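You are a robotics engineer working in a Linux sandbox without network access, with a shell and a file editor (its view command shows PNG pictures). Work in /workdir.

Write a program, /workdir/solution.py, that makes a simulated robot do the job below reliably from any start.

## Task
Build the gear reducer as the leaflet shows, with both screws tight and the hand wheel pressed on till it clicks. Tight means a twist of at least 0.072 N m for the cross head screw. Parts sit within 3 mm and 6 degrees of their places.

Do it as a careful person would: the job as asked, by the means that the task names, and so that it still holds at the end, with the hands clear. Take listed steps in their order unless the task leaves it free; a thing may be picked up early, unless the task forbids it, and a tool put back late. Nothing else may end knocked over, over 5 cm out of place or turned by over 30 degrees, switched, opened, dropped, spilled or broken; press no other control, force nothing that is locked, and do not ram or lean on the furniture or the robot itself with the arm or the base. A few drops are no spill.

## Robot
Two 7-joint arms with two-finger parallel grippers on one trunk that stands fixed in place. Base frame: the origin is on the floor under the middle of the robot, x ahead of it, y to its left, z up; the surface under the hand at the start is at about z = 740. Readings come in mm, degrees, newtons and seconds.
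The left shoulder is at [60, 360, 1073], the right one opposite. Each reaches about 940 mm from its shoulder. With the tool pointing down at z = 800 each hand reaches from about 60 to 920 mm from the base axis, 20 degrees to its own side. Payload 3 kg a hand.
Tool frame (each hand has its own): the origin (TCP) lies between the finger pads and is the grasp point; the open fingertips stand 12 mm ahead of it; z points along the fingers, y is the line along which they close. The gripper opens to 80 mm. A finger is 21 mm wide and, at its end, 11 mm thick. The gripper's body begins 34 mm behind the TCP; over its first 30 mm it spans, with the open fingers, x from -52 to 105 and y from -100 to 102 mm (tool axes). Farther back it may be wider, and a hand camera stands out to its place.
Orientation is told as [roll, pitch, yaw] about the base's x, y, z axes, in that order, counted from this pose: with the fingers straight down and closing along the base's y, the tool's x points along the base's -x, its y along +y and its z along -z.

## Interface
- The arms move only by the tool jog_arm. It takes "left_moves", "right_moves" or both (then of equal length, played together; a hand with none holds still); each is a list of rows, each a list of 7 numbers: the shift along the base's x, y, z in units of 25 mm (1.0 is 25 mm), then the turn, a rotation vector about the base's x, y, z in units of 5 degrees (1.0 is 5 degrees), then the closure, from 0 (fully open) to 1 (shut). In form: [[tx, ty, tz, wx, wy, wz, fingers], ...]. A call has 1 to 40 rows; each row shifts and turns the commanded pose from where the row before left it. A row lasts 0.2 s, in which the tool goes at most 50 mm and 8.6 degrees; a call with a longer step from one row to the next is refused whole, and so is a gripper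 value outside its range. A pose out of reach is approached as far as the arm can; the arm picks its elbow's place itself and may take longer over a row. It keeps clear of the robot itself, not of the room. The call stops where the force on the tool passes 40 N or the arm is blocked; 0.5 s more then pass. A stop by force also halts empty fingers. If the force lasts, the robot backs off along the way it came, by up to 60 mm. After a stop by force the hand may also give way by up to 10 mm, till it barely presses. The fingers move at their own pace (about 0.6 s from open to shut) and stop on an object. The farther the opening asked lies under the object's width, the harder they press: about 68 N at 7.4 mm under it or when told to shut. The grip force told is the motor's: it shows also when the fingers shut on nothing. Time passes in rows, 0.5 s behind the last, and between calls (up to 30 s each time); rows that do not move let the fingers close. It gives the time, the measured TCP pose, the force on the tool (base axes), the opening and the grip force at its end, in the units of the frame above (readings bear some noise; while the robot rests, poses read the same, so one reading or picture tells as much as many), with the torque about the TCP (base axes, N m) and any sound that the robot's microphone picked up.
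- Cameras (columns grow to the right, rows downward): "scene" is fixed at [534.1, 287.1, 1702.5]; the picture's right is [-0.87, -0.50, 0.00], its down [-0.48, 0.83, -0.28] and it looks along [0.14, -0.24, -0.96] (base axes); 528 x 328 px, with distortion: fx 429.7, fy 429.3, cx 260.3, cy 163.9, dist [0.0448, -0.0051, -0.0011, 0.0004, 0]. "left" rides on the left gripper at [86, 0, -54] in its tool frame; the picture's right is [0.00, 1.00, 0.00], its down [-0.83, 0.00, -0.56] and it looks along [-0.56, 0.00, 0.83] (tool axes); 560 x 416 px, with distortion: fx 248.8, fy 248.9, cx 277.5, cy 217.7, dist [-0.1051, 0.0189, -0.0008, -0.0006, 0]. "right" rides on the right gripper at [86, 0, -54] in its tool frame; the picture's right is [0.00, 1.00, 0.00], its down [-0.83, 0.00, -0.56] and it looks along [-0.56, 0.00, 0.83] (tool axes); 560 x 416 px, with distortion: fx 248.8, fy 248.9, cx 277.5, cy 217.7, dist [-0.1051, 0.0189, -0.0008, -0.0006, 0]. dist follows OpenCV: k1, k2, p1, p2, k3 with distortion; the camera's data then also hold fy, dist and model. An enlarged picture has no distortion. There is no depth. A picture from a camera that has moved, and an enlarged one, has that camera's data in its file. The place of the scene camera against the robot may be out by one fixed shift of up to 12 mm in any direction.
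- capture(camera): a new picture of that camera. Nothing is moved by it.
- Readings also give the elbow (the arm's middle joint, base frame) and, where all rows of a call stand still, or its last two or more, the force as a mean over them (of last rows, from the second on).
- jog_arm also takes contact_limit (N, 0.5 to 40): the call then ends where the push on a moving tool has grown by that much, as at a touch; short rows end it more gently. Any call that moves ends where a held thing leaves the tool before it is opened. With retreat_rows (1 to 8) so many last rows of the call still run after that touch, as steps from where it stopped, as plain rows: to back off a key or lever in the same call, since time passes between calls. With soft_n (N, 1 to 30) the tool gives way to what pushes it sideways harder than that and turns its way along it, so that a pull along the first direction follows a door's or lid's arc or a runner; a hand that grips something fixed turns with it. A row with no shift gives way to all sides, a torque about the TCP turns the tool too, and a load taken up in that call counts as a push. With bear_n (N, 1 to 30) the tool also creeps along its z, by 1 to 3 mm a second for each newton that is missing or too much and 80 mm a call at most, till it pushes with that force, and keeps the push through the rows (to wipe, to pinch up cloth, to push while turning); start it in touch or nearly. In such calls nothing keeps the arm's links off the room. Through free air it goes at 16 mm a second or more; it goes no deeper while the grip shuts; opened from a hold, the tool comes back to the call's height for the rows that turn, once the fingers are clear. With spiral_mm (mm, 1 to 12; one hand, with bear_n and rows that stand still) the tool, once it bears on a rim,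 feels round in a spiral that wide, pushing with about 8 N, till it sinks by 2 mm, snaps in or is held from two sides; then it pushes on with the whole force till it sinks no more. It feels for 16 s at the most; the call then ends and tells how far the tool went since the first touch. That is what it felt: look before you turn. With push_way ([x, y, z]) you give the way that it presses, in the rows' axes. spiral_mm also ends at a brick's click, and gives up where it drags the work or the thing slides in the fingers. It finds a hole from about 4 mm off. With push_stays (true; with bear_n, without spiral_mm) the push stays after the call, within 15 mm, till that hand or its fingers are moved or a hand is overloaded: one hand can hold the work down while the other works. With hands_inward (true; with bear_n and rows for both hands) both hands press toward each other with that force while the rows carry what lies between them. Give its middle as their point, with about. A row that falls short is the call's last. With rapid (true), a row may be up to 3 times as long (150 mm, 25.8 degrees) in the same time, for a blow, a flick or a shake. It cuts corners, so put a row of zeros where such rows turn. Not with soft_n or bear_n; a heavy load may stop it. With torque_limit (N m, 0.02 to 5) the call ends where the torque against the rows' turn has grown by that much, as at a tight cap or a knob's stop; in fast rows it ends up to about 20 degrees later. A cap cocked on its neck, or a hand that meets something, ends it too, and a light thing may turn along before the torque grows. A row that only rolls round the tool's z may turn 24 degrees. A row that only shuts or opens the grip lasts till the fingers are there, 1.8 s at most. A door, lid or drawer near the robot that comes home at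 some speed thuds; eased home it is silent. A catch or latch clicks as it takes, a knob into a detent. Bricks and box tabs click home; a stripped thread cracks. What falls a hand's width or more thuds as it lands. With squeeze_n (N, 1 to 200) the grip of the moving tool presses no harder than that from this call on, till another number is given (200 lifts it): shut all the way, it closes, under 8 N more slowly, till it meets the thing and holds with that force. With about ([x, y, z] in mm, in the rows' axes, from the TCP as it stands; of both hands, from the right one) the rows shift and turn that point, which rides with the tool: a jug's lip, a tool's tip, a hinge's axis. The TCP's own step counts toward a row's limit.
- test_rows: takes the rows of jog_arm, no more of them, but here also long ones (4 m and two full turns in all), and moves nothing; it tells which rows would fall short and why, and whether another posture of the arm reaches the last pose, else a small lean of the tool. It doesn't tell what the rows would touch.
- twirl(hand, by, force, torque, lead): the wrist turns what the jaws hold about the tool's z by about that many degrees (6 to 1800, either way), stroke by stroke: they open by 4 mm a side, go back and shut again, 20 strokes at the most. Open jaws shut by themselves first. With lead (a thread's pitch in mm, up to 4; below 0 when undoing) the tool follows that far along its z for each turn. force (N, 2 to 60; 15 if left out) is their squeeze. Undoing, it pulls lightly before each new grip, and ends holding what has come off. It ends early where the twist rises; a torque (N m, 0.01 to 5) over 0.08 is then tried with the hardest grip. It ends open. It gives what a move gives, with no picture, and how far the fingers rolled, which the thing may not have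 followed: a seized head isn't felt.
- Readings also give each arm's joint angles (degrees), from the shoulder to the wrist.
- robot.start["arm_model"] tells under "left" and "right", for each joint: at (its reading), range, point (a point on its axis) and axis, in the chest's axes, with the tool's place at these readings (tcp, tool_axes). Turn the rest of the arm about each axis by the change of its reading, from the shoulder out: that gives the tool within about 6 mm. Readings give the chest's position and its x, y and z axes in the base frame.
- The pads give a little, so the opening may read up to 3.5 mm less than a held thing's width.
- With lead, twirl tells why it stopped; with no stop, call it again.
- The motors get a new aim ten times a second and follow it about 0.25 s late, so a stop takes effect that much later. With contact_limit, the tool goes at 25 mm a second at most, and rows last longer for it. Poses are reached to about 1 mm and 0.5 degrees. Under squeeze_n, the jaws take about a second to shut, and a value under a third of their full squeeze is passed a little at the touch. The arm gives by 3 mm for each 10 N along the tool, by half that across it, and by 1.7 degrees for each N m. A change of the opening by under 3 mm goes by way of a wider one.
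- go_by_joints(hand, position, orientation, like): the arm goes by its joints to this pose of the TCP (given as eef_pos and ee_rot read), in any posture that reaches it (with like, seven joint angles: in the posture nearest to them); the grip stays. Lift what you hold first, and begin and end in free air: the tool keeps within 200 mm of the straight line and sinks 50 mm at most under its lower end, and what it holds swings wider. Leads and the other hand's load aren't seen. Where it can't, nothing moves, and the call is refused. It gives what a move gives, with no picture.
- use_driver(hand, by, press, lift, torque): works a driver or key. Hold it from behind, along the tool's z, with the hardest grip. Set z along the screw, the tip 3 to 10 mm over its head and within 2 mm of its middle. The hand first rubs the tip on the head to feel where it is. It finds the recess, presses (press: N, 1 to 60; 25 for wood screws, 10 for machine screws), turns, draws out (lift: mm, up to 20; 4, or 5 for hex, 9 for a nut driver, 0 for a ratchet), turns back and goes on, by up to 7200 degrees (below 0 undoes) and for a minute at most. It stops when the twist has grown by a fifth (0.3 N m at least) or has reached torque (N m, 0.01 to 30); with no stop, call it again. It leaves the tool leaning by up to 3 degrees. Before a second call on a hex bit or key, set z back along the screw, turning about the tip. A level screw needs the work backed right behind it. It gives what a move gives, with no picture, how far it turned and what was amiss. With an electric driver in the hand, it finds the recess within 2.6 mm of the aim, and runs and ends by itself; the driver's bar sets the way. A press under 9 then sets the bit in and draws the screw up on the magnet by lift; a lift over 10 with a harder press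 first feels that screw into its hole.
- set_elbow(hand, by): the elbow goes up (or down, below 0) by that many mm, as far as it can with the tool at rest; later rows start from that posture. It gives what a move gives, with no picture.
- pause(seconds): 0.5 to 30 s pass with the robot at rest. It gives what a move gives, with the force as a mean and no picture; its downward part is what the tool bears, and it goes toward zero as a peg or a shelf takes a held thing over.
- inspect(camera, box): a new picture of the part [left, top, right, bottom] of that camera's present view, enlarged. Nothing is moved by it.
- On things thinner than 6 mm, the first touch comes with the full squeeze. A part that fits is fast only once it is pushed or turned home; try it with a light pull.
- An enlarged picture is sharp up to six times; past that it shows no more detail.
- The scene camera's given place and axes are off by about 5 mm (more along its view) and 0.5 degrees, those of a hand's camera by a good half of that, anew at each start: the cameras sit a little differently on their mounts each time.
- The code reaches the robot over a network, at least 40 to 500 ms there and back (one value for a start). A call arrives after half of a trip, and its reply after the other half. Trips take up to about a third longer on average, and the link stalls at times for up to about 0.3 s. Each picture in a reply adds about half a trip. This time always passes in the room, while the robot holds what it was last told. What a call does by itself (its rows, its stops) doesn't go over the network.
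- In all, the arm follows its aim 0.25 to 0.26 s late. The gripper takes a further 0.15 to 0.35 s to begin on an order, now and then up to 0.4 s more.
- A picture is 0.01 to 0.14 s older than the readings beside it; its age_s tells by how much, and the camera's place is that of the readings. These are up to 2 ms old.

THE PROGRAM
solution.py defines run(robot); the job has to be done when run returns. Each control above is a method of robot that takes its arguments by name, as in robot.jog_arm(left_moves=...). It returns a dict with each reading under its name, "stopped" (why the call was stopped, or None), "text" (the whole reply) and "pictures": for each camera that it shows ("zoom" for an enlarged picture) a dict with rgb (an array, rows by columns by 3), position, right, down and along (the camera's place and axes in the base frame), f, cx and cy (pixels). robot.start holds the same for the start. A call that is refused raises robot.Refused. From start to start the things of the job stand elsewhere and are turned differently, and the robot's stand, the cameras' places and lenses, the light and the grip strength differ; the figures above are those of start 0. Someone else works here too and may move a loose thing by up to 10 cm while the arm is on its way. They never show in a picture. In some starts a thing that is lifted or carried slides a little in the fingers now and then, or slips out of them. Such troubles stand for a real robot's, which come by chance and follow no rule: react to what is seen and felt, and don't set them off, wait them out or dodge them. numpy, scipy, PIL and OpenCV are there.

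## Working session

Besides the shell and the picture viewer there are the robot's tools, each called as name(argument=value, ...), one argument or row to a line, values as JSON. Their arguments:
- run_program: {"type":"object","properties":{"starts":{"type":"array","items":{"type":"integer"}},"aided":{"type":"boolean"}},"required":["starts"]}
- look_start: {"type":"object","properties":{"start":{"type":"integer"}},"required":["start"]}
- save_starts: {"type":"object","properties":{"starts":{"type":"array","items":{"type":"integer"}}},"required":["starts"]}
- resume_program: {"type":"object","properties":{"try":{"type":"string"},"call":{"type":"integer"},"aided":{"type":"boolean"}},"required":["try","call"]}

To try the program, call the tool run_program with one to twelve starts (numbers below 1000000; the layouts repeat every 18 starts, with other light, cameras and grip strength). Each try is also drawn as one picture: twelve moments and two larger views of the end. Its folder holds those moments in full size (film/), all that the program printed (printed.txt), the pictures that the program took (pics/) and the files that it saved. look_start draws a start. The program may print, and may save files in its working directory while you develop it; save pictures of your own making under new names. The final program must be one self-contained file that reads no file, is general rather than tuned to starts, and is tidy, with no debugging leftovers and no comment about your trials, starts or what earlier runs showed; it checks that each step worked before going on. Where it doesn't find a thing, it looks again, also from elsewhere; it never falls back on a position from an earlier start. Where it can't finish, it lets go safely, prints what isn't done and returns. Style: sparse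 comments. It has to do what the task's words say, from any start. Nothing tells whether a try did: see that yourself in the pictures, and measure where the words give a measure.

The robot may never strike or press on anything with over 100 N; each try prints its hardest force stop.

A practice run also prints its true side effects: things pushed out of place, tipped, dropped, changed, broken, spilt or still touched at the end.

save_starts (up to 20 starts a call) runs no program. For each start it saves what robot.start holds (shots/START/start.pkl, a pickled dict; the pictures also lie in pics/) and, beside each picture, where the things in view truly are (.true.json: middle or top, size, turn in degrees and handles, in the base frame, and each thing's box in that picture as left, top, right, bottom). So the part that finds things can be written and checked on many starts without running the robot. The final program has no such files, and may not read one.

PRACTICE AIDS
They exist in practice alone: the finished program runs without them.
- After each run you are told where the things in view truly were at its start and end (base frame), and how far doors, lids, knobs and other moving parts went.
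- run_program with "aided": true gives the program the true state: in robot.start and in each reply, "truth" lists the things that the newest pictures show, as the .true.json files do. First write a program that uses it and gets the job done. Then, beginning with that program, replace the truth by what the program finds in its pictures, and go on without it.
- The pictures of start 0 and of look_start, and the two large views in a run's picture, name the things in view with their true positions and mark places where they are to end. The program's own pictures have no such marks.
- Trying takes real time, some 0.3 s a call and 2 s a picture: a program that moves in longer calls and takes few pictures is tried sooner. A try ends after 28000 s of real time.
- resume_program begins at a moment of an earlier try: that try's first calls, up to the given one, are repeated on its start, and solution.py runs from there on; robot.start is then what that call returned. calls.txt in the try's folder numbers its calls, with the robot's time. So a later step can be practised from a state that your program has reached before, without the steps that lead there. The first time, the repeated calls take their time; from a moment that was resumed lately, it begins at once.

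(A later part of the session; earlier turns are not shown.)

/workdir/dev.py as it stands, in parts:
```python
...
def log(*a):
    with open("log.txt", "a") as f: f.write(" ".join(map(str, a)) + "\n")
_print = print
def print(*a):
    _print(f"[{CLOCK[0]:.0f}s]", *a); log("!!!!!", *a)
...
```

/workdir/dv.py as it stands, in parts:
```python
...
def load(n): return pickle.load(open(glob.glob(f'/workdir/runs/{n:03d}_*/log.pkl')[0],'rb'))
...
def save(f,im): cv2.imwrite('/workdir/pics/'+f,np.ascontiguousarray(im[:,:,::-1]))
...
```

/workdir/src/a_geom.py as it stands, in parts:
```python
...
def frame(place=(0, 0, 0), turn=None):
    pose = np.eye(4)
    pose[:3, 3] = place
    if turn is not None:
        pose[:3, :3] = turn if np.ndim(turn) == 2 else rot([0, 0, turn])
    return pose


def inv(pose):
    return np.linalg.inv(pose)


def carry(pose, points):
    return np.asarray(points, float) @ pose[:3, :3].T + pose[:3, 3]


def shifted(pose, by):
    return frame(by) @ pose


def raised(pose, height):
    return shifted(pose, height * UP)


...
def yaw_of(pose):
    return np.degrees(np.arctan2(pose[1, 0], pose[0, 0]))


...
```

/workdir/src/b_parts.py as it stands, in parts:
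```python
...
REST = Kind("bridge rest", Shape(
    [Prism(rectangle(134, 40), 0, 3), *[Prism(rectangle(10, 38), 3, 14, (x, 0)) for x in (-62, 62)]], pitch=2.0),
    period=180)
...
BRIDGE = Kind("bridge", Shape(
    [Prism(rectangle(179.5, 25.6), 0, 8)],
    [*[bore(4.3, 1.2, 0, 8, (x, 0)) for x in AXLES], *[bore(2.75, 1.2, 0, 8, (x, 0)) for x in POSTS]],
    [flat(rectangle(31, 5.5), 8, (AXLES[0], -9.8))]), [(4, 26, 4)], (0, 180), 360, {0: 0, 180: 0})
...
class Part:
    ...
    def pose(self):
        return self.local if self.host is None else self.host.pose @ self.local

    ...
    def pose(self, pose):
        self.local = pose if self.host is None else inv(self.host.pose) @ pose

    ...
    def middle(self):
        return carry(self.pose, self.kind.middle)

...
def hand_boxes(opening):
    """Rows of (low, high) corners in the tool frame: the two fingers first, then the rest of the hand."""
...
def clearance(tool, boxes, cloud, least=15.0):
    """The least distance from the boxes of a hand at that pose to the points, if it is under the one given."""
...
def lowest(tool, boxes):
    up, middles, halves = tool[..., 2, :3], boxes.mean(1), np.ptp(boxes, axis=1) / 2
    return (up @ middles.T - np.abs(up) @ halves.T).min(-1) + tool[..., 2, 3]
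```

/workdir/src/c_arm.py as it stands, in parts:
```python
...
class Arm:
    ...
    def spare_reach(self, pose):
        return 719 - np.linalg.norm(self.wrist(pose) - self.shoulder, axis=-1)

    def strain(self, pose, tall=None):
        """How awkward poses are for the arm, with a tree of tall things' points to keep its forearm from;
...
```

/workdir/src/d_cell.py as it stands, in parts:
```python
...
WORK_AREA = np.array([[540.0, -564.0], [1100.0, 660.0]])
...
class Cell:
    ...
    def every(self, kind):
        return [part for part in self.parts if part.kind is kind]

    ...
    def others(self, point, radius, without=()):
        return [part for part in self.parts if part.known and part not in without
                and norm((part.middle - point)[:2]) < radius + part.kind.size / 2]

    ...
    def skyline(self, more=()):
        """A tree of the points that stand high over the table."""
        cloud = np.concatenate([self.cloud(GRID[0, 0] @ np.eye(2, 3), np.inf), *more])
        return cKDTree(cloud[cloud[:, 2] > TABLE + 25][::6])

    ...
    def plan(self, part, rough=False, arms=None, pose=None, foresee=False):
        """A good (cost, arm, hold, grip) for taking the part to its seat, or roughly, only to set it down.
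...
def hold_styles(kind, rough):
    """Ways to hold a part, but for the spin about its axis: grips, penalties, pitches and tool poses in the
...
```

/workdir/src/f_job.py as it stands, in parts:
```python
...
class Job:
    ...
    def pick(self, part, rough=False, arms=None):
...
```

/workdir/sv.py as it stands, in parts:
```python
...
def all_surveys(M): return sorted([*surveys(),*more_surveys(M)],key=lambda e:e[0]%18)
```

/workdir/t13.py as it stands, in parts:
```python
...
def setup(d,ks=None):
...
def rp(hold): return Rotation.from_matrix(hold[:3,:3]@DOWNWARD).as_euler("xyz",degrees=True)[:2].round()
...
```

View /workdir/pics/a.png

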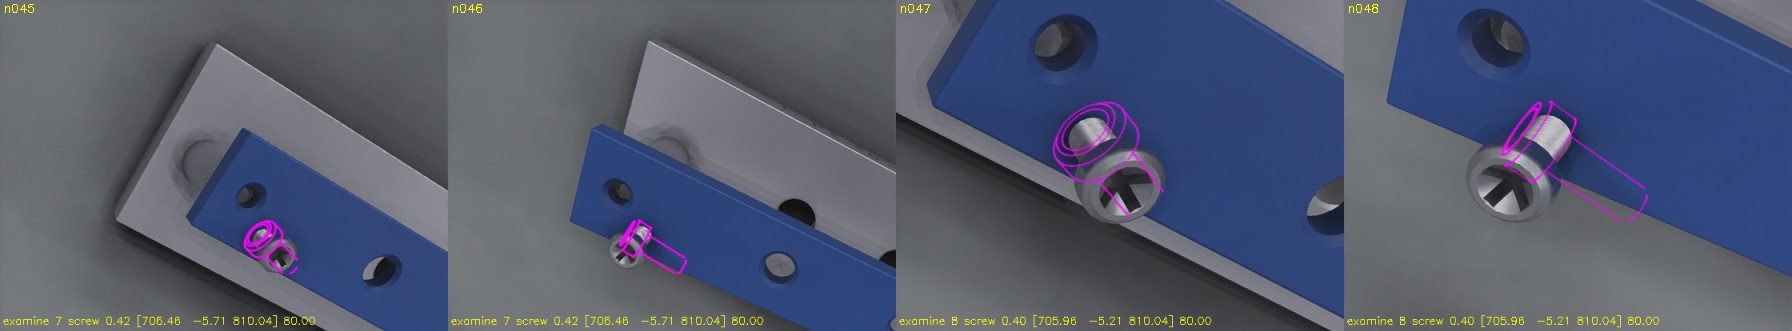

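```bash
cd /workdir && python3 - <<'E'
import glob,re
for f in sorted(glob.glob('runs/0[23]*/log.txt')):
    L=open(f).read().split('\n'); pick=None
    for i,l in enumerate(L):
        if ' pick ' in l: pick=l
        if 'gripped' in l: g=l
        real=('left the tool' in l and 'injected' not in l and '<' in l) or ('slipped out' in l and not any('left the tool' in x for x in L[max(0,i-4):i]))
        if real and pick:
            prev=[x for x in L[:i] if x.startswith('[')][-1]
            nxt=[x for x in L[i:] if 'truth [(' in x][:1]
            print(f.split('/')[1],pick.split('pick')[1][:22].strip(),'| grip',g.split()[0],g.split()[1],'| last:',prev[:40],'|',l.strip()[:46],'|',L[i+1].strip()[:30],'|',nxt[0].strip()[6:50] if nxt else '')
E
```

```text
025_start9 bridge left 11.57 (np | grip [564s #200] | last: [564s #200]  gripped 25.70 [-0.6  0.6  0 | <jog_arm #202> stopped in row 14 (left hand):  | !!!!! Trying again: the left h | 
026_start14 bush left 12.46 (np.f | grip [72s #29] | last: [72s #29]  gripped 18.50 [0.  0.4 0.6] | <jog_arm #31> stopped in row 16 (left hand): t | at [664.2, 102.3, 785.5] [0.0, | 
026_start2 bridge right 22.05 (n | grip [509s #195] | last: [511s #197]  set down 1.00 1.52 [ 660. - | <jog_arm #198> stopped in row 13 (right hand): | at [699.1, -261.8, 810.6] [-2. | 
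026_start3 bush left 13.45 (np.f | grip [72s #28] | last: [72s #28]  gripped 18.80 [ 0.4 -0.1 -0.7 | <jog_arm #30> stopped in row 18 (left hand): t | at [695.5, 108.4, 784.9] [-0.3 | 
026_start4 bush left 8.28 (np.fl | grip [187s #82] | last: [187s #82]  gripped 18.50 [ 0.3 -0.5 -0. | <jog_arm #84> heard: thud | stopped in row 11  | at [720.2, 176.6, 847.3] [0.1, | 
026_start8 bridge right 8.54 (np | grip [557s #228] | last: [557s #228]  gripped 25.50 [ 0.6 -0.2  0 | <jog_arm #230> stopped in row 7 (right hand):  | at [691.5, 53.7, 845.9] [-0.3, | 
027_start14 double gear left 2.65 | grip [536s #255] | last: [538s #257] n056 in hand double gear 0.3 | <jog_arm #258> stopped in row 9 (left hand): t | at [620.9, 410.3, 868.1] [-0.1 | 
027_start2 pinion left 2.63 (np. | grip [337s #145] | last: [339s #147] n036 in hand pinion 0.45 0.8 | <jog_arm #149> stopped in row 9 (left hand): t | at [662.7, 240.7, 814.3] [0.5, | 
027_start3 short shaft left 6.85 | grip [322s #159] | last: [323s #161] n038 in hand short shaft 0.3 | <jog_arm #163> stops so far: 1, the hardest at | at [822.7, 350.3, 815.1] [-0.3 | 
027_start8 bridge right 7.28 (np | grip [249s #111] | last: [249s #111]  gripped 25.20 [0.6 0.3 1.9] | <jog_arm #112> stopped in row 5 (right hand):  | at [782.5, -26.7, 787.8] [0.3, | 
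027_start9 spacer right 2.63 (np | grip [168s #67] | last: [170s #69] n020 in hand spacer 0.45 0.93 | <jog_arm #71> stopped in row 8 (right hand): t | at [685.9, -145.5, 804.9] [-0. | 
029_start15 bush left 10.29 -159. | grip [149s #42] | last: [149s #42]  gripped 18.50 [-0.1 -0.8 -0. | <jog_arm #44> stopped in row 8 (left hand): th | at [729.0, 168.2, 843.8] [0.1, | 
029_start17 spacer right 7.49 29. | grip [387s #137] | last: [387s #137]  gripped 17.30 [-0.5 -0.1  0 | <jog_arm #139> heard: thud | stopped in row 13 | at [718.8, 35.6, 850.3] [0.2,  | 
029_start4 output gear left 5.34 | grip [648s #200] | last: [648s #200]  gripped 17.00 [-0.5  0.2 -0 | <jog_arm #202> heard: thud | stopped in row 12 | at [692.5, -19.2, 855.7] [-0.1 | 
031_start2 bridge right 24.86 87 | grip [77s #36] | last: [79s #38]  set down 10.05 [ 659.94 -424. | !!!!! Trying again: the bridge slipped out of  | <jog_arm #42> left hand out of | 
031_start3 bush left 11.41 19.90 | grip [54s #31] | last: [54s #31]  gripped 18.50 [ 0.4 -0.8  0.2 | !!!!! Trying again: the bush slipped out of th | <jog_arm #36> right hand out o | 
031_start4 short shaft left 2.80 | grip [244s #127] | last: [244s #127]  gripped 8.70 [-0.2  0.3  0. | !!!!! Trying again: the short shaft slipped ou | <jog_arm #132> right hand out  | 
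031_start5 spacer right 6.79 30. | grip [241s #140] | last: [241s #140]  gripped 17.20 [-0.5 -0.4 -0 | !!!!! Trying again: the spacer slipped out of  | [255s #145]  suspect spacer 3. | [([674.0, 51.0, 768.0], -37.0, 0)]
032_start3 bush left 11.41 19.97 | grip [69s #31] | last: [69s #31]  gripped 18.60 [-0.5 -0.2  0.1 | !!!!! Trying again: the bush slipped out of th | [80s #36]  suspect bush 3.07 0 | [([742.0, 161.0, 748.0], 95.0, 180)]
032_start3 bush left 4.75 -19.47 | grip [206s #92] | last: [206s #92]  gripped 18.40 [0.8 0.2 0.7]  | !!!!! Trying again: the bush slipped out of th | [216s #97]  suspect bush 1.26  | 
032_start3 input shaft left 3.16 | grip [231s #105] | last: [231s #105]  gripped 8.70 [-2.1 -1.2 -0. | !!!!! Trying again: the input shaft slipped ou | [244s #110]  suspect input sha | 
032_start3 short shaft left 2.73 | grip [258s #118] | last: [265s #122] n031 base 0.66 0.83 [-2.21 - | !!!!! Trying again: the short shaft slipped ou | [277s #126]  suspect short sha | 
032_start3 short shaft left 2.84 | grip [292s #134] | last: [297s #138] n034 base 0.49 0.67 [ 1.7    | !!!!! Trying again: the short shaft slipped ou | [307s #142]  suspect short sha | 
032_start3 spacer right 2.72 29. | grip [322s #150] | last: [322s #150]  gripped 17.40 [ 0.6  0.6 -0 | !!!!! Trying again: the spacer slipped out of  | [340s #156]  suspect spacer 2. | 
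032_start4 bush left 10.28 -5.61 | grip [119s #49] | last: [119s #49]  gripped 18.30 [-0.6 -0.6  0. | !!!!! Trying again: the bush slipped out of th | [128s #53]  suspect bush 0.88  | [([776.0, 182.0, 748.0], -87.0, 0)]
032_start4 bush left 4.84 0.42 [ | grip [185s #81] | last: [185s #81]  gripped 18.40 [ 0.2 -0.2  0. | !!!!! Trying again: the bush slipped out of th | [196s #86]  suspect bush 2.86  | [([776.0, 182.0, 748.0], -87.0, 0), ([761.0,
032_start4 input shaft left 3.10 | grip [223s #97] | last: [223s #97]  gripped 8.60 [1.6 1.1 1.1] - | !!!!! Trying again: the input shaft slipped ou | [235s #102]  suspect input sha | [([744.0, 296.0, 745.0], 169.0, 90)]
032_start4 short shaft left 6.54 | grip [336s #141] | last: [336s #141]  gripped 8.40 [ 0.1 -0.2  0. | !!!!! Trying again: the short shaft slipped ou | <jog_arm #144> stops so far: 1 | [([798.0, 341.0, 786.0], -80.0, 0), ([812.0,
032_start4 short shaft left 2.73 | grip [388s #162] | last: [394s #166] n046 base 0.65 0.78 [ 0.66   | !!!!! Trying again: the short shaft slipped ou | <jog_arm #168> stops so far: 1 | [([707.0, -3.0, 774.0], -108.0, 0)]
032_start4 double gear right 4.8 | grip [522s #206] | last: [528s #210] n059 base 0.43 0.59 [-0.66 - | !!!!! Trying again: the double gear slipped ou | <jog_arm #212> stops so far: 1 | [([708.0, 37.0, 779.0], -87.0, 0)]
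032_start4 pinion left 7.55 -28. | grip [593s #225] | last: [593s #225]  gripped 17.50 [ 0.6 -1.6 -0 | !!!!! Trying again: the pinion slipped out of  | <jog_arm #228> stops so far: 1 | [([565.0, 115.0, 757.0], -88.0, 0)]
032_start4 output gear left 5.33 | grip [764s #278] | last: [764s #278]  gripped 17.10 [0.7 0.  0.1] | !!!!! Trying again: the output gear slipped ou | <jog_arm #281> stops so far: 1 | [([648.0, -77.0, 751.0], -98.0, 0)]
032_start4 bridge left 16.67 -94 | grip [914s #321] | last: [916s #323]  set down 4.45 [660. 336. 74 | <jog_arm #324> stops so far: 1, the hardest at | at [653.2, 418.1, 761.4] [-0.1 | [([660.0, 338.0, 744.0], -87.0, 0)]
032_start4 screw left 2.98 -49.6 | grip [1004s #355] | last: [1004s #355]  gripped 7.80 [-0.1  0.3  0 | !!!!! Trying again: the screw slipped out of t | <jog_arm #358> stops so far: 1 | [([774.0, 142.0, 748.0], -120.0, 180)]
032_start4 hand wheel right 7.92 | grip [1214s #450] | last: [1214s #450]  gripped 28.60 [0.1 0.7 0.5 | !!!!! Trying again: the hand wheel slipped out | <jog_arm #453> stops so far: 1 | [([831.0, -104.0, 749.0], -95.0, 0)]
032_start5 bush left 10.13 -9.66 | grip [69s #34] | last: [74s #38] n018 base 0.62 0.76 [ 0.23  0. | !!!!! Trying again: the bush slipped out of th | [85s #42]  suspect bush 0.31 0 | [([635.0, 121.0, 754.0], -113.0, 0)]
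032_start5 bush left 4.66 -20.26 | grip [148s #70] | last: [148s #70]  gripped 18.50 [-0.2  0.4 -0. | !!!!! Trying again: the bush slipped out of th | [161s #75]  suspect bush 0.48  | [([635.0, 121.0, 754.0], -113.0, 0), ([655.0
032_start5 input shaft left 3.76 | grip [210s #102] | last: [210s #102]  gripped 8.70 [ 0.1  0.7 -0. | !!!!! Trying again: the input shaft slipped ou | [221s #107]  suspect input sha | [([843.0, 404.0, 783.0], -96.0, 0)]
032_start5 short shaft left 6.47 | grip [283s #135] | last: [283s #135]  gripped 8.50 [ 0.3  1.8 -0. | !!!!! Trying again: the short shaft slipped ou | [298s #140]  suspect short sha | [([655.0, 86.0, 780.0], -126.0, 1)]
032_start5 short shaft left 2.75 | grip [330s #150] | last: [330s #150]  gripped 8.70 [-1.1 -0.6 -0. | !!!!! Trying again: the short shaft slipped ou | [343s #155]  suspect short sha | [([655.0, 86.0, 780.0], -126.0, 1), ([671.0,
032_start5 spacer right 13.99 94 | grip [452s #191] | last: [452s #191]  gripped 17.40 [ 0.3 -1.   0 | !!!!! Trying again: the spacer slipped out of  | [470s #197]  suspect spacer 3. | [([674.0, 52.0, 771.0], -121.0, 33)]
032_start5 double gear left 6.83 | grip [919s #347] | last: [919s #347]  gripped 16.80 [ 0.1 -0.5  0 | !!!!! Trying again: the double gear slipped ou | [933s #352]  suspect double ge | [([769.0, 186.0, 758.0], 7.0, 125)]
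032_start6 bush right 10.19 40.0 | grip [78s #32] | last: [78s #32]  gripped 18.40 [-0.6  0.5 -0.7 | !!!!! Trying again: the bush slipped out of th | [98s #38]  suspect bush 2.50 2 | [([647.0, 64.0, 758.0], -52.0, 14)]
032_start6 bush left 4.65 -69.89 | grip [206s #84] | last: [212s #88] n030 base 0.64 0.80 [-0.91  0 | !!!!! Trying again: the bush slipped out of th | [229s #93]  suspect bush 3.97  | [([645.0, 24.0, 754.0], -164.0, 0), ([639.0,
032_start6 input shaft left 12.4 | grip [301s #121] | last: [301s #121]  gripped 8.80 [ 0.3 -0.2  0. | !!!!! Trying again: the input shaft slipped ou | [316s #126]  suspect input sha | [([724.0, 146.0, 745.0], 145.0, 90)]
032_start6 short shaft left 5.54 | grip [442s #176] | last: [442s #176]  gripped 8.50 [ 0.4 -0.2  0. | !!!!! Trying again: the short shaft slipped ou | [452s #180]  suspect short sha | [([860.0, 303.0, 774.0], -112.0, 0)]
032_start6 spacer right 6.61 49. | grip [575s #230] | last: [575s #230]  gripped 17.20 [-1.   0.1  0 | !!!!! Trying again: the spacer slipped out of  | [588s #235]  suspect spacer 3. | [([632.0, -34.0, 764.0], -66.0, 29)]
032_start6 double gear left 6.95 | grip [746s #280] | last: [746s #280]  gripped 17.40 [ 0.2 -0.2 -0 | !!!!! Trying again: the double gear slipped ou | [757s #285]  suspect double ge | [([651.0, 314.0, 757.0], -99.0, 0)]
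032_start6 pinion left 7.57 -81. | grip [848s #313] | last: [853s #318] n093 gauge double gear 0.44  | !!!!! Trying again: the pinion slipped out of  | [884s #325]  suspect pinion 1. | [([649.0, 63.0, 780.0], -87.0, 0)]
032_start6 output gear right 5.3 | grip [939s #336] | last: [945s #341] n099 gauge double gear 0.26  | !!!!! Trying again: the output gear slipped ou | [976s #348]  suspect output ge | [([639.0, -17.0, 786.0], -65.0, 0)]
032_start6 bridge right 7.52 56. | grip [1021s #358] | last: [1021s #358]  gripped 25.50 [ 0.  -0.8   | !!!!! Trying again: the bridge slipped out of  | [1039s #364]  suspect bridge 0 | [([592.0, 22.0, 744.0], -97.0, 0)]
032_start6 screw left 5.48 -22.8 | grip [1242s #399] | last: [1246s #403] n115 base 0.37 0.77 [ 0.87  | !!!!! Trying again: the screw slipped out of t | [1268s #407]  suspect screw 3. | [([653.0, 96.0, 806.0], -157.0, 0)]
032_start6 screw left 2.86 -12.8 | grip [1308s #417] | last: [1308s #417]  gripped 7.40 [-0.6  1.2  0 | !!!!! Trying again: the screw slipped out of t | [1327s #423]  suspect screw 1. | [([688.0, -38.0, 743.0], -166.0, 78)]
032_start6 hand wheel right 3.24 | grip [1362s #434] | last: [1362s #434]  gripped 28.50 [-0.3 -1.  - | !!!!! Trying again: the hand wheel slipped out | [1381s #440]  suspect hand whe | [([816.0, 172.0, 755.0], 92.0, 90)]
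033_start206 screw left -25.73 [-4 | grip [1417s #313] | last: [1803s #411]  stroke 7.40 16.14 239.94 [ | <jog_arm #419> hardest press of base, trunk or | at [649.0, -22.3, 823.4] [0.3, | 
035_start302 bridge right 77.66 [2 | grip [90s #36] | last: [91s #38]  set down 12.21 [ 680.12 -424. | <jog_arm #39> stopped in row 8 (right hand): t | at [826.1, -94.7, 888.0] [-0.5 | 
035_start304 bush left -39.57 [ 0. | grip [146s #63] | last: [146s #63]  gripped 18.10 [ 0.2 -0.6  0. | !!!!! Trying again: the bush slipped out of th | <jog_arm #66> stopped in row 2 | [([702.0, 88.0, 754.0], -147.0, 0), ([711.0,
035_start304 bush left -39.57 [ 0. | grip [146s #63] | last: [146s #63]  gripped 18.10 [ 0.2 -0.6  0. | <jog_arm #66> stopped in row 2 (left hand): th | at [708.2, 49.8, 786.2] [-0.1, | [([702.0, 88.0, 754.0], -147.0, 0), ([711.0,
035_start304 screw left -8.58 [-1. | grip [595s #281] | last: [595s #281]  gripped 7.50 [-0.8  0.2 -0. | <jog_arm #283> stopped in row 15 (left hand):  | at [735.0, -8.9, 843.0] [0.2,  | [([789.0, 109.0, 743.0], -112.0, 78)]
036_start306 bridge left -67.02 [- | grip [67s #35] | last: [67s #35]  gripped 25.00 [-0.1 -0.5  0.7 | !!!!! Trying again: the bridge slipped out of  | [83s #40]  suspect bridge 0.49 | [([623.0, 32.0, 744.0], -67.0, 0)]
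036_start307 bridge right 77.67 [3 | grip [199s #55] | last: [200s #57]  set down 8.19 [ 660.03 -404. | !!!!! Trying again: the bridge slipped out of  | [215s #60]  suspect bridge 1.0 | [([721.0, -266.0, 744.0], -85.0, 0)]
036_start307 screw left 42.68 [ 10 | grip [310s #94] | last: [310s #94]  gripped 7.20 [0.4 0.  0. ] - | !!!!! Trying again: the screw slipped out of t | [322s #99]  suspect screw 2.78 | [([833.0, 226.0, 748.0], -73.0, 0), ([895.0,
036_start307 screw left -17.29 [ - | grip [394s #130] | last: [394s #130]  gripped 7.50 [-0.4  0.5 -0. | !!!!! Trying again: the screw slipped out of t | [405s #135]  suspect screw 2.7 | [([877.0, 195.0, 748.0], -70.0, 0)]
036_start308 bridge right 86.86 [ | grip [85s #36] | last: [87s #38]  set down 10.10 [ 659.93 -424. | !!!!! Trying again: the bridge slipped out of  | [103s #42]  suspect bridge 0.5 | [([701.0, -340.0, 744.0], -75.0, 0)]
036_start308 screw left 80.99 [-0. | grip [188s #72] | last: [188s #72]  gripped 7.40 [ 0.1 -1.  -0.5 | !!!!! Trying again: the screw slipped out of t | [201s #77]  suspect screw 0.84 | [([678.0, 160.0, 743.0], -157.0, 78)]
036_start309 bridge left -84.48 [- | grip [74s #33] | last: [74s #33]  gripped 25.20 [-0.1 -0.6  0.8 | !!!!! Trying again: the bridge slipped out of  | [89s #38]  suspect bridge 1.23 | [([671.0, 48.0, 758.0], -89.0, 0)]
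036_start309 screw left 76.02 [-0. | grip [180s #68] | last: [180s #68]  gripped 7.40 [-1.2 -0.9  0.7 | !!!!! Trying again: the screw slipped out of t | [192s #73]  suspect screw 3.06 | [([813.0, 265.0, 757.0], -94.0, 0), ([809.0,
036_start309 screw left 36.03 [-0. | grip [358s #125] | last: [358s #125]  gripped 7.60 [0.6 0.6 0.1]  | !!!!! Trying again: the screw slipped out of t | [379s #131]  suspect screw 3.0 | [([704.0, -10.0, 815.0], -117.0, 0)]
036_start310 bridge left -94.87 [0 | grip [69s #35] | last: [69s #35]  gripped 25.00 [-0.7  0.1 -0.4 | !!!!! Trying again: the bridge slipped out of  | [80s #39]  suspect bridge 0.91 | [([809.0, 66.0, 758.0], -95.0, 0)]
036_start310 screw left -99.88 [ 8 | grip [161s #67] | last: [167s #71] n024 base 0.89 [-0.13 -0.87   | !!!!! Trying again: the screw slipped out of t | [180s #75]  suspect screw 2.77 | [([702.0, 111.0, 806.0], -102.0, 0)]
036_start310 screw left -29.88 [0. | grip [237s #89] | last: [237s #89]  gripped 7.70 [-0.3 -1.7 -0.7 | !!!!! Trying again: the screw slipped out of t | [249s #94]  suspect screw 2.25 | [([819.0, 198.0, 743.0], -38.0, 78)]
036_start311 bridge left -98.17 [ | grip [66s #34] | last: [66s #34]  gripped 25.20 [-0.2  0.5  0.7 | !!!!! Trying again: the bridge slipped out of  | <jog_arm #36> stopped in row 1 | [([806.0, 82.0, 758.0], -98.0, 0)]
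036_start311 bridge left -98.17 [ | grip [66s #34] | last: [66s #34]  gripped 25.20 [-0.2  0.5  0.7 | <jog_arm #36> stopped in row 1 (left hand): th | at [807.0, 80.8, 787.9] [-0.2, | [([806.0, 82.0, 758.0], -98.0, 0)]
036_start311 bridge left -98.16 [ | grip [120s #49] | last: [120s #49]  gripped 25.20 [ 0.5 -0.5 -0. | !!!!! Trying again: the bridge slipped out of  | [132s #53]  suspect bridge 0.9 | [([806.0, 81.0, 758.0], -98.0, 0)]
036_start311 bridge left -98.10 [ | grip [176s #63] | last: [176s #63]  gripped 25.30 [0.2 0.3 0.5]  | <jog_arm #65> stopped in row 9 (left hand): th | at [613.1, 56.8, 845.1] [0.4,  | [([718.0, 74.0, 744.0], -64.0, 0)]
```

```bash
cd /workdir && cat sv.py; ls runs/036_start307/ | grep -v "^n[0-9]" ; ls runs/036_start307/pics | head -30 | tr '\n' ' '; cat runs/036_start307/pics/$(ls runs/036_start307/pics | grep json | grep -v true | grep right | sed -n 2p); head -20 runs/036_start307/calls.txt | cut -c1-120; df -h . | tail -1
```

```text
import pickle,glob,numpy as np,cv2,sys
sys.path.insert(0,'/workdir')
np.set_printoptions(precision=2,suppress=True,linewidth=180)
def mkview(M,d):
    return M.View(dict(f=d['f'],cx=d['centre'][0],cy=d['centre'][1],rgb=d['rgb']),d['pose'])
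def surveys():
    for f in sorted(glob.glob('/workdir/runs/024_*/survey.pkl')):
        d=pickle.load(open(f,'rb')); t={}
        for x in d['truth']: t[(x['name'],round(x['centre'][0]),round(x['centre'][1]))]=x
        d['truth']=list(t.values()); yield int(f.split('start')[1].split('/')[0]),d
def grid(ims,n):
    h=max(i.shape[0] for i in ims); w=max(i.shape[1] for i in ims)
    g=np.zeros(((len(ims)+n-1)//n*h,n*w,3),np.uint8)
    for k,i in enumerate(ims):
        r,c=divmod(k,n); g[r*h:r*h+i.shape[0],c*w:c*w+i.shape[1]]=i
    return g
def save(f,im): cv2.imwrite('/workdir/pics/'+f,np.ascontiguousarray(im[:,:,::-1]))
import json,os
def more_surveys(M):
    for s,run in ((0,'028_start0'),(1,'029_start1'),(11,'029_start11'),(13,'029_start13'),(15,'029_start15'),(17,'029_start17')):
        views=[]
        for f in sorted(glob.glob(f'/workdir/runs/{run}/pics/*t.json'))[2:5]:
            j=json.load(open(f)); j=j.get('camera',j); j['rgb']=cv2.imread(f[:-4]+'png')[:,:,::-1]
            v=M.View(j); views.append(dict(rgb=v.rgb,f=v.f,centre=v.centre,pose=v.pose,tool=v.pose@np.linalg.inv(M.MOUNT),opening=80.))
        t={}
        for cam in ('scene','left','right'):
            d=json.load(open(f'/workdir/shots/{s}/pics/000_{cam}.true.json')); d=d.get('things',d)
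            for x in d: t[(x['name'],round(x['centre'][0]),round(x['centre'][1]))]=x
        yield s,dict(views=views,truth=list(t.values()))
def all_surveys(M): return sorted([*surveys(),*more_surveys(M)],key=lambda e:e[0]%18)
calls.txt
exams.pkl
film
film.png
log.txt
notes.pkl
overs.pkl
pics
printed.txt
solution.py
000_left.json 000_left.png 000_right.json 000_right.png 000_scene.json 000_scene.png 003_zoom.json 003_zoom.png 007_zoom.json 007_zoom.png 011_right.json 011_right.png 012_zoom.json 012_zoom.png 013_zoom.json 013_zoom.png 014_zoom.json 014_zoom.png 016_zoom.json 016_zoom.png 017_zoom.json 017_zoom.png 019_zoom.json 019_zoom.png 020_zoom.json 020_zoom.png 021_zoom.json 021_zoom.png 022_zoom.json 022_zoom.png {"position": [606.1, -20.9, 1079.0], "right": [0.0047, 1.0, -0.0024], "down": [0.8534, -0.0028, 0.5213], "along": [0.5213, -0.0045, -0.8535], "f": 248.8, "cx": 277.5, "cy": 217.7, "fy": 248.9, "dist": [-0.1051, 0.0189, -0.0008, -0.0006, 0], "model": "radial", "age_s": 0.042}1 1.6 s jog_arm
2 3.4 s jog_arm
3 3.5 s inspect
4 5.6 s jog_arm
5 7.4 s jog_arm
6 7.5 s inspect
7 10.1 s jog_arm
8 11.9 s jog_arm
9 11.9 s capture
10 12.9 s inspect
11 14.3 s inspect
12 16.9 s inspect
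13 19.0 s inspect
14 22.5 s inspect
15 25.4 s inspect
16 26.0 s inspect
17 26.6 s inspect
18 27.2 s inspect
19 27.8 s inspect
20 30.8 s jog_arm
/dev/vda        252G  4.6G   77G   6% /
```

```bash
cd /workdir && export OMP_NUM_THREADS=1 && python3 - <<'E'
s=open('sv.py').read()
s=s.replace("((0,'028_start0'),(1,'029_start1'),(11,'029_start11'),(13,'029_start13'),(15,'029_start15'),(17,'029_start17'))","((0,'036_start306'),(1,'036_start307'),(11,'033_start209'),(13,'035_start301'),(15,'035_start303'),(17,'035_start305'))")
open('sv.py','w').write(s)
E
ls runs/033_start209/pics | head -3; cat > t46.py <<'E'
from t13 import *
M.note=lambda *a,**k:0
for s,d in all_surveys(M):
    job=setup(d); c=job.cell; b=c.every(BRIDGE)[0]
    if not b.known: M._print(s,'unknown'); continue
    P=b.pose; row=[]
    for dx in (0,6,12,20,30):
        b.pose=shifted(P,[dx,0,0]); c.every(REST)[0].pose=raised(b.pose,-14)
        cost,arm,hold,grip=c.plan(b,True)
        row.append('none' if arm is None else f'{cost:.0f}{arm.name[0]} rp{rp(hold)} sp{arm.spare_reach(b.pose@hold):.0f}')
    M._print(s%18,P[:2,3],round(yaw_of(P)),row,flush=True)
E
python3 t46.py
```

```text
0 [799. -17.] -67 ['19l rp[0. 0.] sp30', '19l rp[-2. -8.] sp11', '20l rp[ -2. -16.] sp22', '17l rp[  0. -16.] sp18', '18l rp[  0. -16.] sp9']
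1 [862.  38.] -103 ['44r rp[  0. -40.] sp9', '37r rp[ -5. -32.] sp3', '39r rp[-11. -24.] sp4', '45r rp[-12. -31.] sp3', 'none']
2 [848. -44.] -93 ['28r rp[-6. -8.] sp8', '30r rp[-8. -8.] sp8', '31r rp[-8. -8.] sp3', '36r rp[-12.  -8.] sp5', '43r rp[-15. -16.] sp5']
3 [819.  42.] -85 ['17l rp[ 2. -8.] sp3', '20l rp[ 4. -8.] sp11', '22l rp[ 6. -8.] sp12', '26l rp[ 6. -8.] sp19', '30l rp[10. -8.] sp22']
4 [808.  67.] -95 ['13l rp[4. 0.] sp3', '17l rp[ 2. -8.] sp4', '14l rp[ 4. -8.] sp5', '15l rp[ 6. -8.] sp4', '19l rp[10. -8.] sp6']
5 [805.  81.] -98 ['7l rp[0. 0.] sp4', '9l rp[4. 0.] sp12', '10l rp[4. 0.] sp6', '13l rp[ 4. -8.] sp4', '16l rp[ 8. -8.] sp6']
6 [778. -12.] -123 ['7r rp[0. 0.] sp19', '8r rp[ 0. -8.] sp19', '9r rp[ 0. -8.] sp13', '9r rp[ 0. -8.] sp22', '11r rp[ 0. -8.] sp13']
7 [866.  62.] -85 ['35l rp[  4. -24.] sp4', '34l rp[  8. -16.] sp5', '36l rp[12. -8.] sp3', '43l rp[ 15. -16.] sp6', '48l rp[ 17. -23.] sp4']
8 [780. -27.] -69 ['7r rp[0. 0.] sp6', '8r rp[-4.  0.] sp14', '10r rp[-4.  0.] sp9', '13r rp[-6.  0.] sp9', '15l rp[  0. -16.] sp20']
9 [791.  23.] -67 ['8l rp[ 0. -8.] sp14', '9l rp[ 0. -8.] sp22', '10l rp[ 0. -8.] sp17', '11l rp[ 0. -8.] sp10', '14l rp[ 0. -8.] sp14']
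10 [849. -22.] -65 ['22l rp[  0. -24.] sp6', '25l rp[  0. -16.] sp15', '28l rp[  0. -16.] sp9', '29l rp[  0. -24.] sp15', '30l rp[  0. -24.] sp6']
11 [785. -22.] -110 ['8r rp[ 0. -8.] sp18', '9r rp[ 0. -8.] sp13', '9r rp[ 0. -8.] sp20', '11r rp[ 0. -8.] sp13', '13r rp[ 0. -8.] sp17']
12 [839.  -5.] -87 ['30l rp[ 8. -8.] sp8', '33l rp[  6. -16.] sp4', '34l rp[  8. -16.] sp4', '38l rp[14. -8.] sp4', '44l rp[ 17. -15.] sp6']
13 [794.   8.] -66 ['9l rp[ 0. -8.] sp20', '10l rp[ 0. -8.] sp14', '11l rp[ 0. -8.] sp9', '13l rp[ 0. -8.] sp16', '15l rp[ 0. -8.] sp7']
14 [852.  17.] -102 ['31r rp[ -4. -16.] sp6', '33r rp[ -2. -24.] sp5', '35r rp[ -4. -24.] sp4', '38r rp[ -9. -24.] sp5', '43r rp[-13. -23.] sp4']
15 [840.  61.] -90 ['19l rp[ 8. -8.] sp4', '23l rp[ 8. -8.] sp5', '24l rp[12. -8.] sp4', '32l rp[10. -8.] sp8', '36l rp[12. -8.] sp4']
16 [866.  -2.] -107 ['31r rp[ -4. -16.] sp7', '32r rp[ -2. -24.] sp8', '35r rp[ -4. -24.] sp6', '37r rp[ -7. -24.] sp3', '39r rp[ -9. -32.] sp5']
17 [820.  22.] -92 ['18l rp[ 6. -8.] sp3', '21l rp[ 6. -8.] sp3', '23l rp[ 8. -8.] sp4', '30l rp[ 8. -8.] sp7', '33l rp[10. -8.] sp4']ls: cannot access 'runs/033_start209/pics': No such file or directory
```

```bash
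cd /workdir && export OMP_NUM_THREADS=1 && cat > t47.py <<'E'
from t13 import *
M.note=lambda *a,**k:0
N=pickle.load(open('runs/036_start307/notes.pkl','rb'))
for i,n in enumerate(N[:21]):
    if 'bridge' in n['txt'] or 'base' in n['txt']: M._print(i,n['txt'][:80],n['poses'] and n['poses'][0][:3,3])
d=[d for s,d in all_surveys(M) if s==1][0]
job=setup(d); c=job.cell; b=c.every(BRIDGE)[0]; r=c.every(REST)[0]
first=[n for n in N if n['txt'].startswith('identify bridge')][0]['poses'][0]
r.pose=frame([*first[:2,3],740],yaw_of(first))
for i in (14,17,20):
    b.pose=frame([*N[i]['poses'][0][:2,3],754],yaw_of(N[i]['poses'][0]))
    for arm in c.arms:
        cost,a,hold,grip=c.plan(b,True,[arm]); M._print(i,arm.name,cost,a and (rp(hold),carry(inv(hold),grip.point),a.spare_reach(b.pose@hold)))
# what blocks
arm=c.arms[1]; grips,pen,pit,styles=hold_styles(BRIDGE,True); tall=c.skyline(); rows=[]
for spin in (0,180):
    T=b.pose@frame(turn=spin)@styles; st=arm.strain(T,tall)
    for k in np.flatnonzero(st<np.inf):
        boxes=hand_boxes(36); out={}
        for name,cl in [('clutter',c.clutter)]+[(p.kind.name,carry(p.pose,p.kind.cloud)) for p in c.others(b.middle,200,[b])]:
            g=min(clearance(raised(T[k],l),boxes,cl) for l in (0,12,28))
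            if g<1.5: out[name]=round(g,1)
        rows.append((tuple(sorted(out)),round(lowest(T[k],boxes)-740)>0))
import collections; M._print(collections.Counter(rows))
cl=c.clutter; near=cl[np.hypot(*(cl[:,:2]-b.middle[:2]).T)<130]; M._print(near[:,0].min(),len(near))
im=np.zeros(c.floor_plan.shape+(3,),np.uint8); im[c.floor_plan>0]=120; im[c.floor_plan<0]=(200,60,60)
for p in c.parts:
    if p.known:
        for q in ((carry(p.pose,p.kind.cloud)[:,:2]-WORK_AREA[0])/4).astype(int): im[q[0],q[1]]=(0,200,0)
save('a.png',cv2.resize(im[::-1,::-1],None,fx=4,fy=4,interpolation=0))
E
python3 t47.py
```

```text
2 identify base 0.66 0.83 [708.36  21.9  740.27] -78.36 [708.36  21.9  740.27]
4 identify bridge 0.59 0.81 [862.88  37.8  753.93] -102.62 [862.88  37.8  753.93]
14 locate bridge 0.90 [-0.59  0.4   1.63  0.36 -0.1  -0.31] [862.28  38.2  755.63]
15 examine 0 bridge 0.72 [863.52  38.13 758.21] 0.16 [863.51  38.12 754.21]
16 examine 0 bridge 0.72 [863.52  38.13 758.21] 0.16 [863.51  38.12 754.21]
17 locate bridge 0.89 [-1.92  0.53 -0.82  0.44 -0.11 -0.19] [861.6   38.65 753.39]
18 examine 1 bridge 0.70 [862.83  36.76 759.75] 0.60 [862.79  36.75 755.75]
19 examine 1 bridge 0.70 [862.83  36.76 759.75] 0.60 [862.79  36.75 755.75]
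20 locate bridge 0.90 [-0.34  1.81 -1.02  0.53 -0.24  0.  ] [862.45  38.56 754.73]
14 left 48.91449322439531 (array([20., -8.]), array([-79.22,  -0.  ,  17.13]), np.float64(4.272348668862833))
14 right 42.68491771250591 (array([  0., -40.]), array([-61.28,  -0.  ,  61.92]), np.float64(8.251737229717492))
17 left 48.362040817601546 (array([20., -8.]), array([-79.22,  -0.  ,  17.13]), np.float64(5.294951580945622))
17 right 44.54043771518729 (array([  0., -40.]), array([-61.28,  -0.  ,  61.92]), np.float64(8.353365006518061))
20 left 48.40356045768468 (array([20., -8.]), array([-79.22,  -0.  ,  17.13]), np.float64(4.462573952271441))
20 right 41.669444789579856 (array([  0., -40.]), array([-61.28,  -0.  ,  61.92]), np.float64(7.590249047663633))
Counter({(('base', 'bridge rest'), False): 143, (('base',), False): 77, (('base',), True): 69, (('base', 'bridge rest'), True): 47, ((), False): 6})Traceback (most recent call last):
  File "/workdir/t47.py", line 25, in <module>
    cl=c.clutter; near=cl[np.hypot(*(cl[:,:2]-b.middle[:2]).T)<130]; M._print(near[:,0].min(),len(near))
                                                                              ~~~~~~~~~~~~~^^
    return umr_minimum(a, axis, None, out, keepdims, initial, where)
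ValueError: zero-size array to reduction operation minimum which has no identity
```

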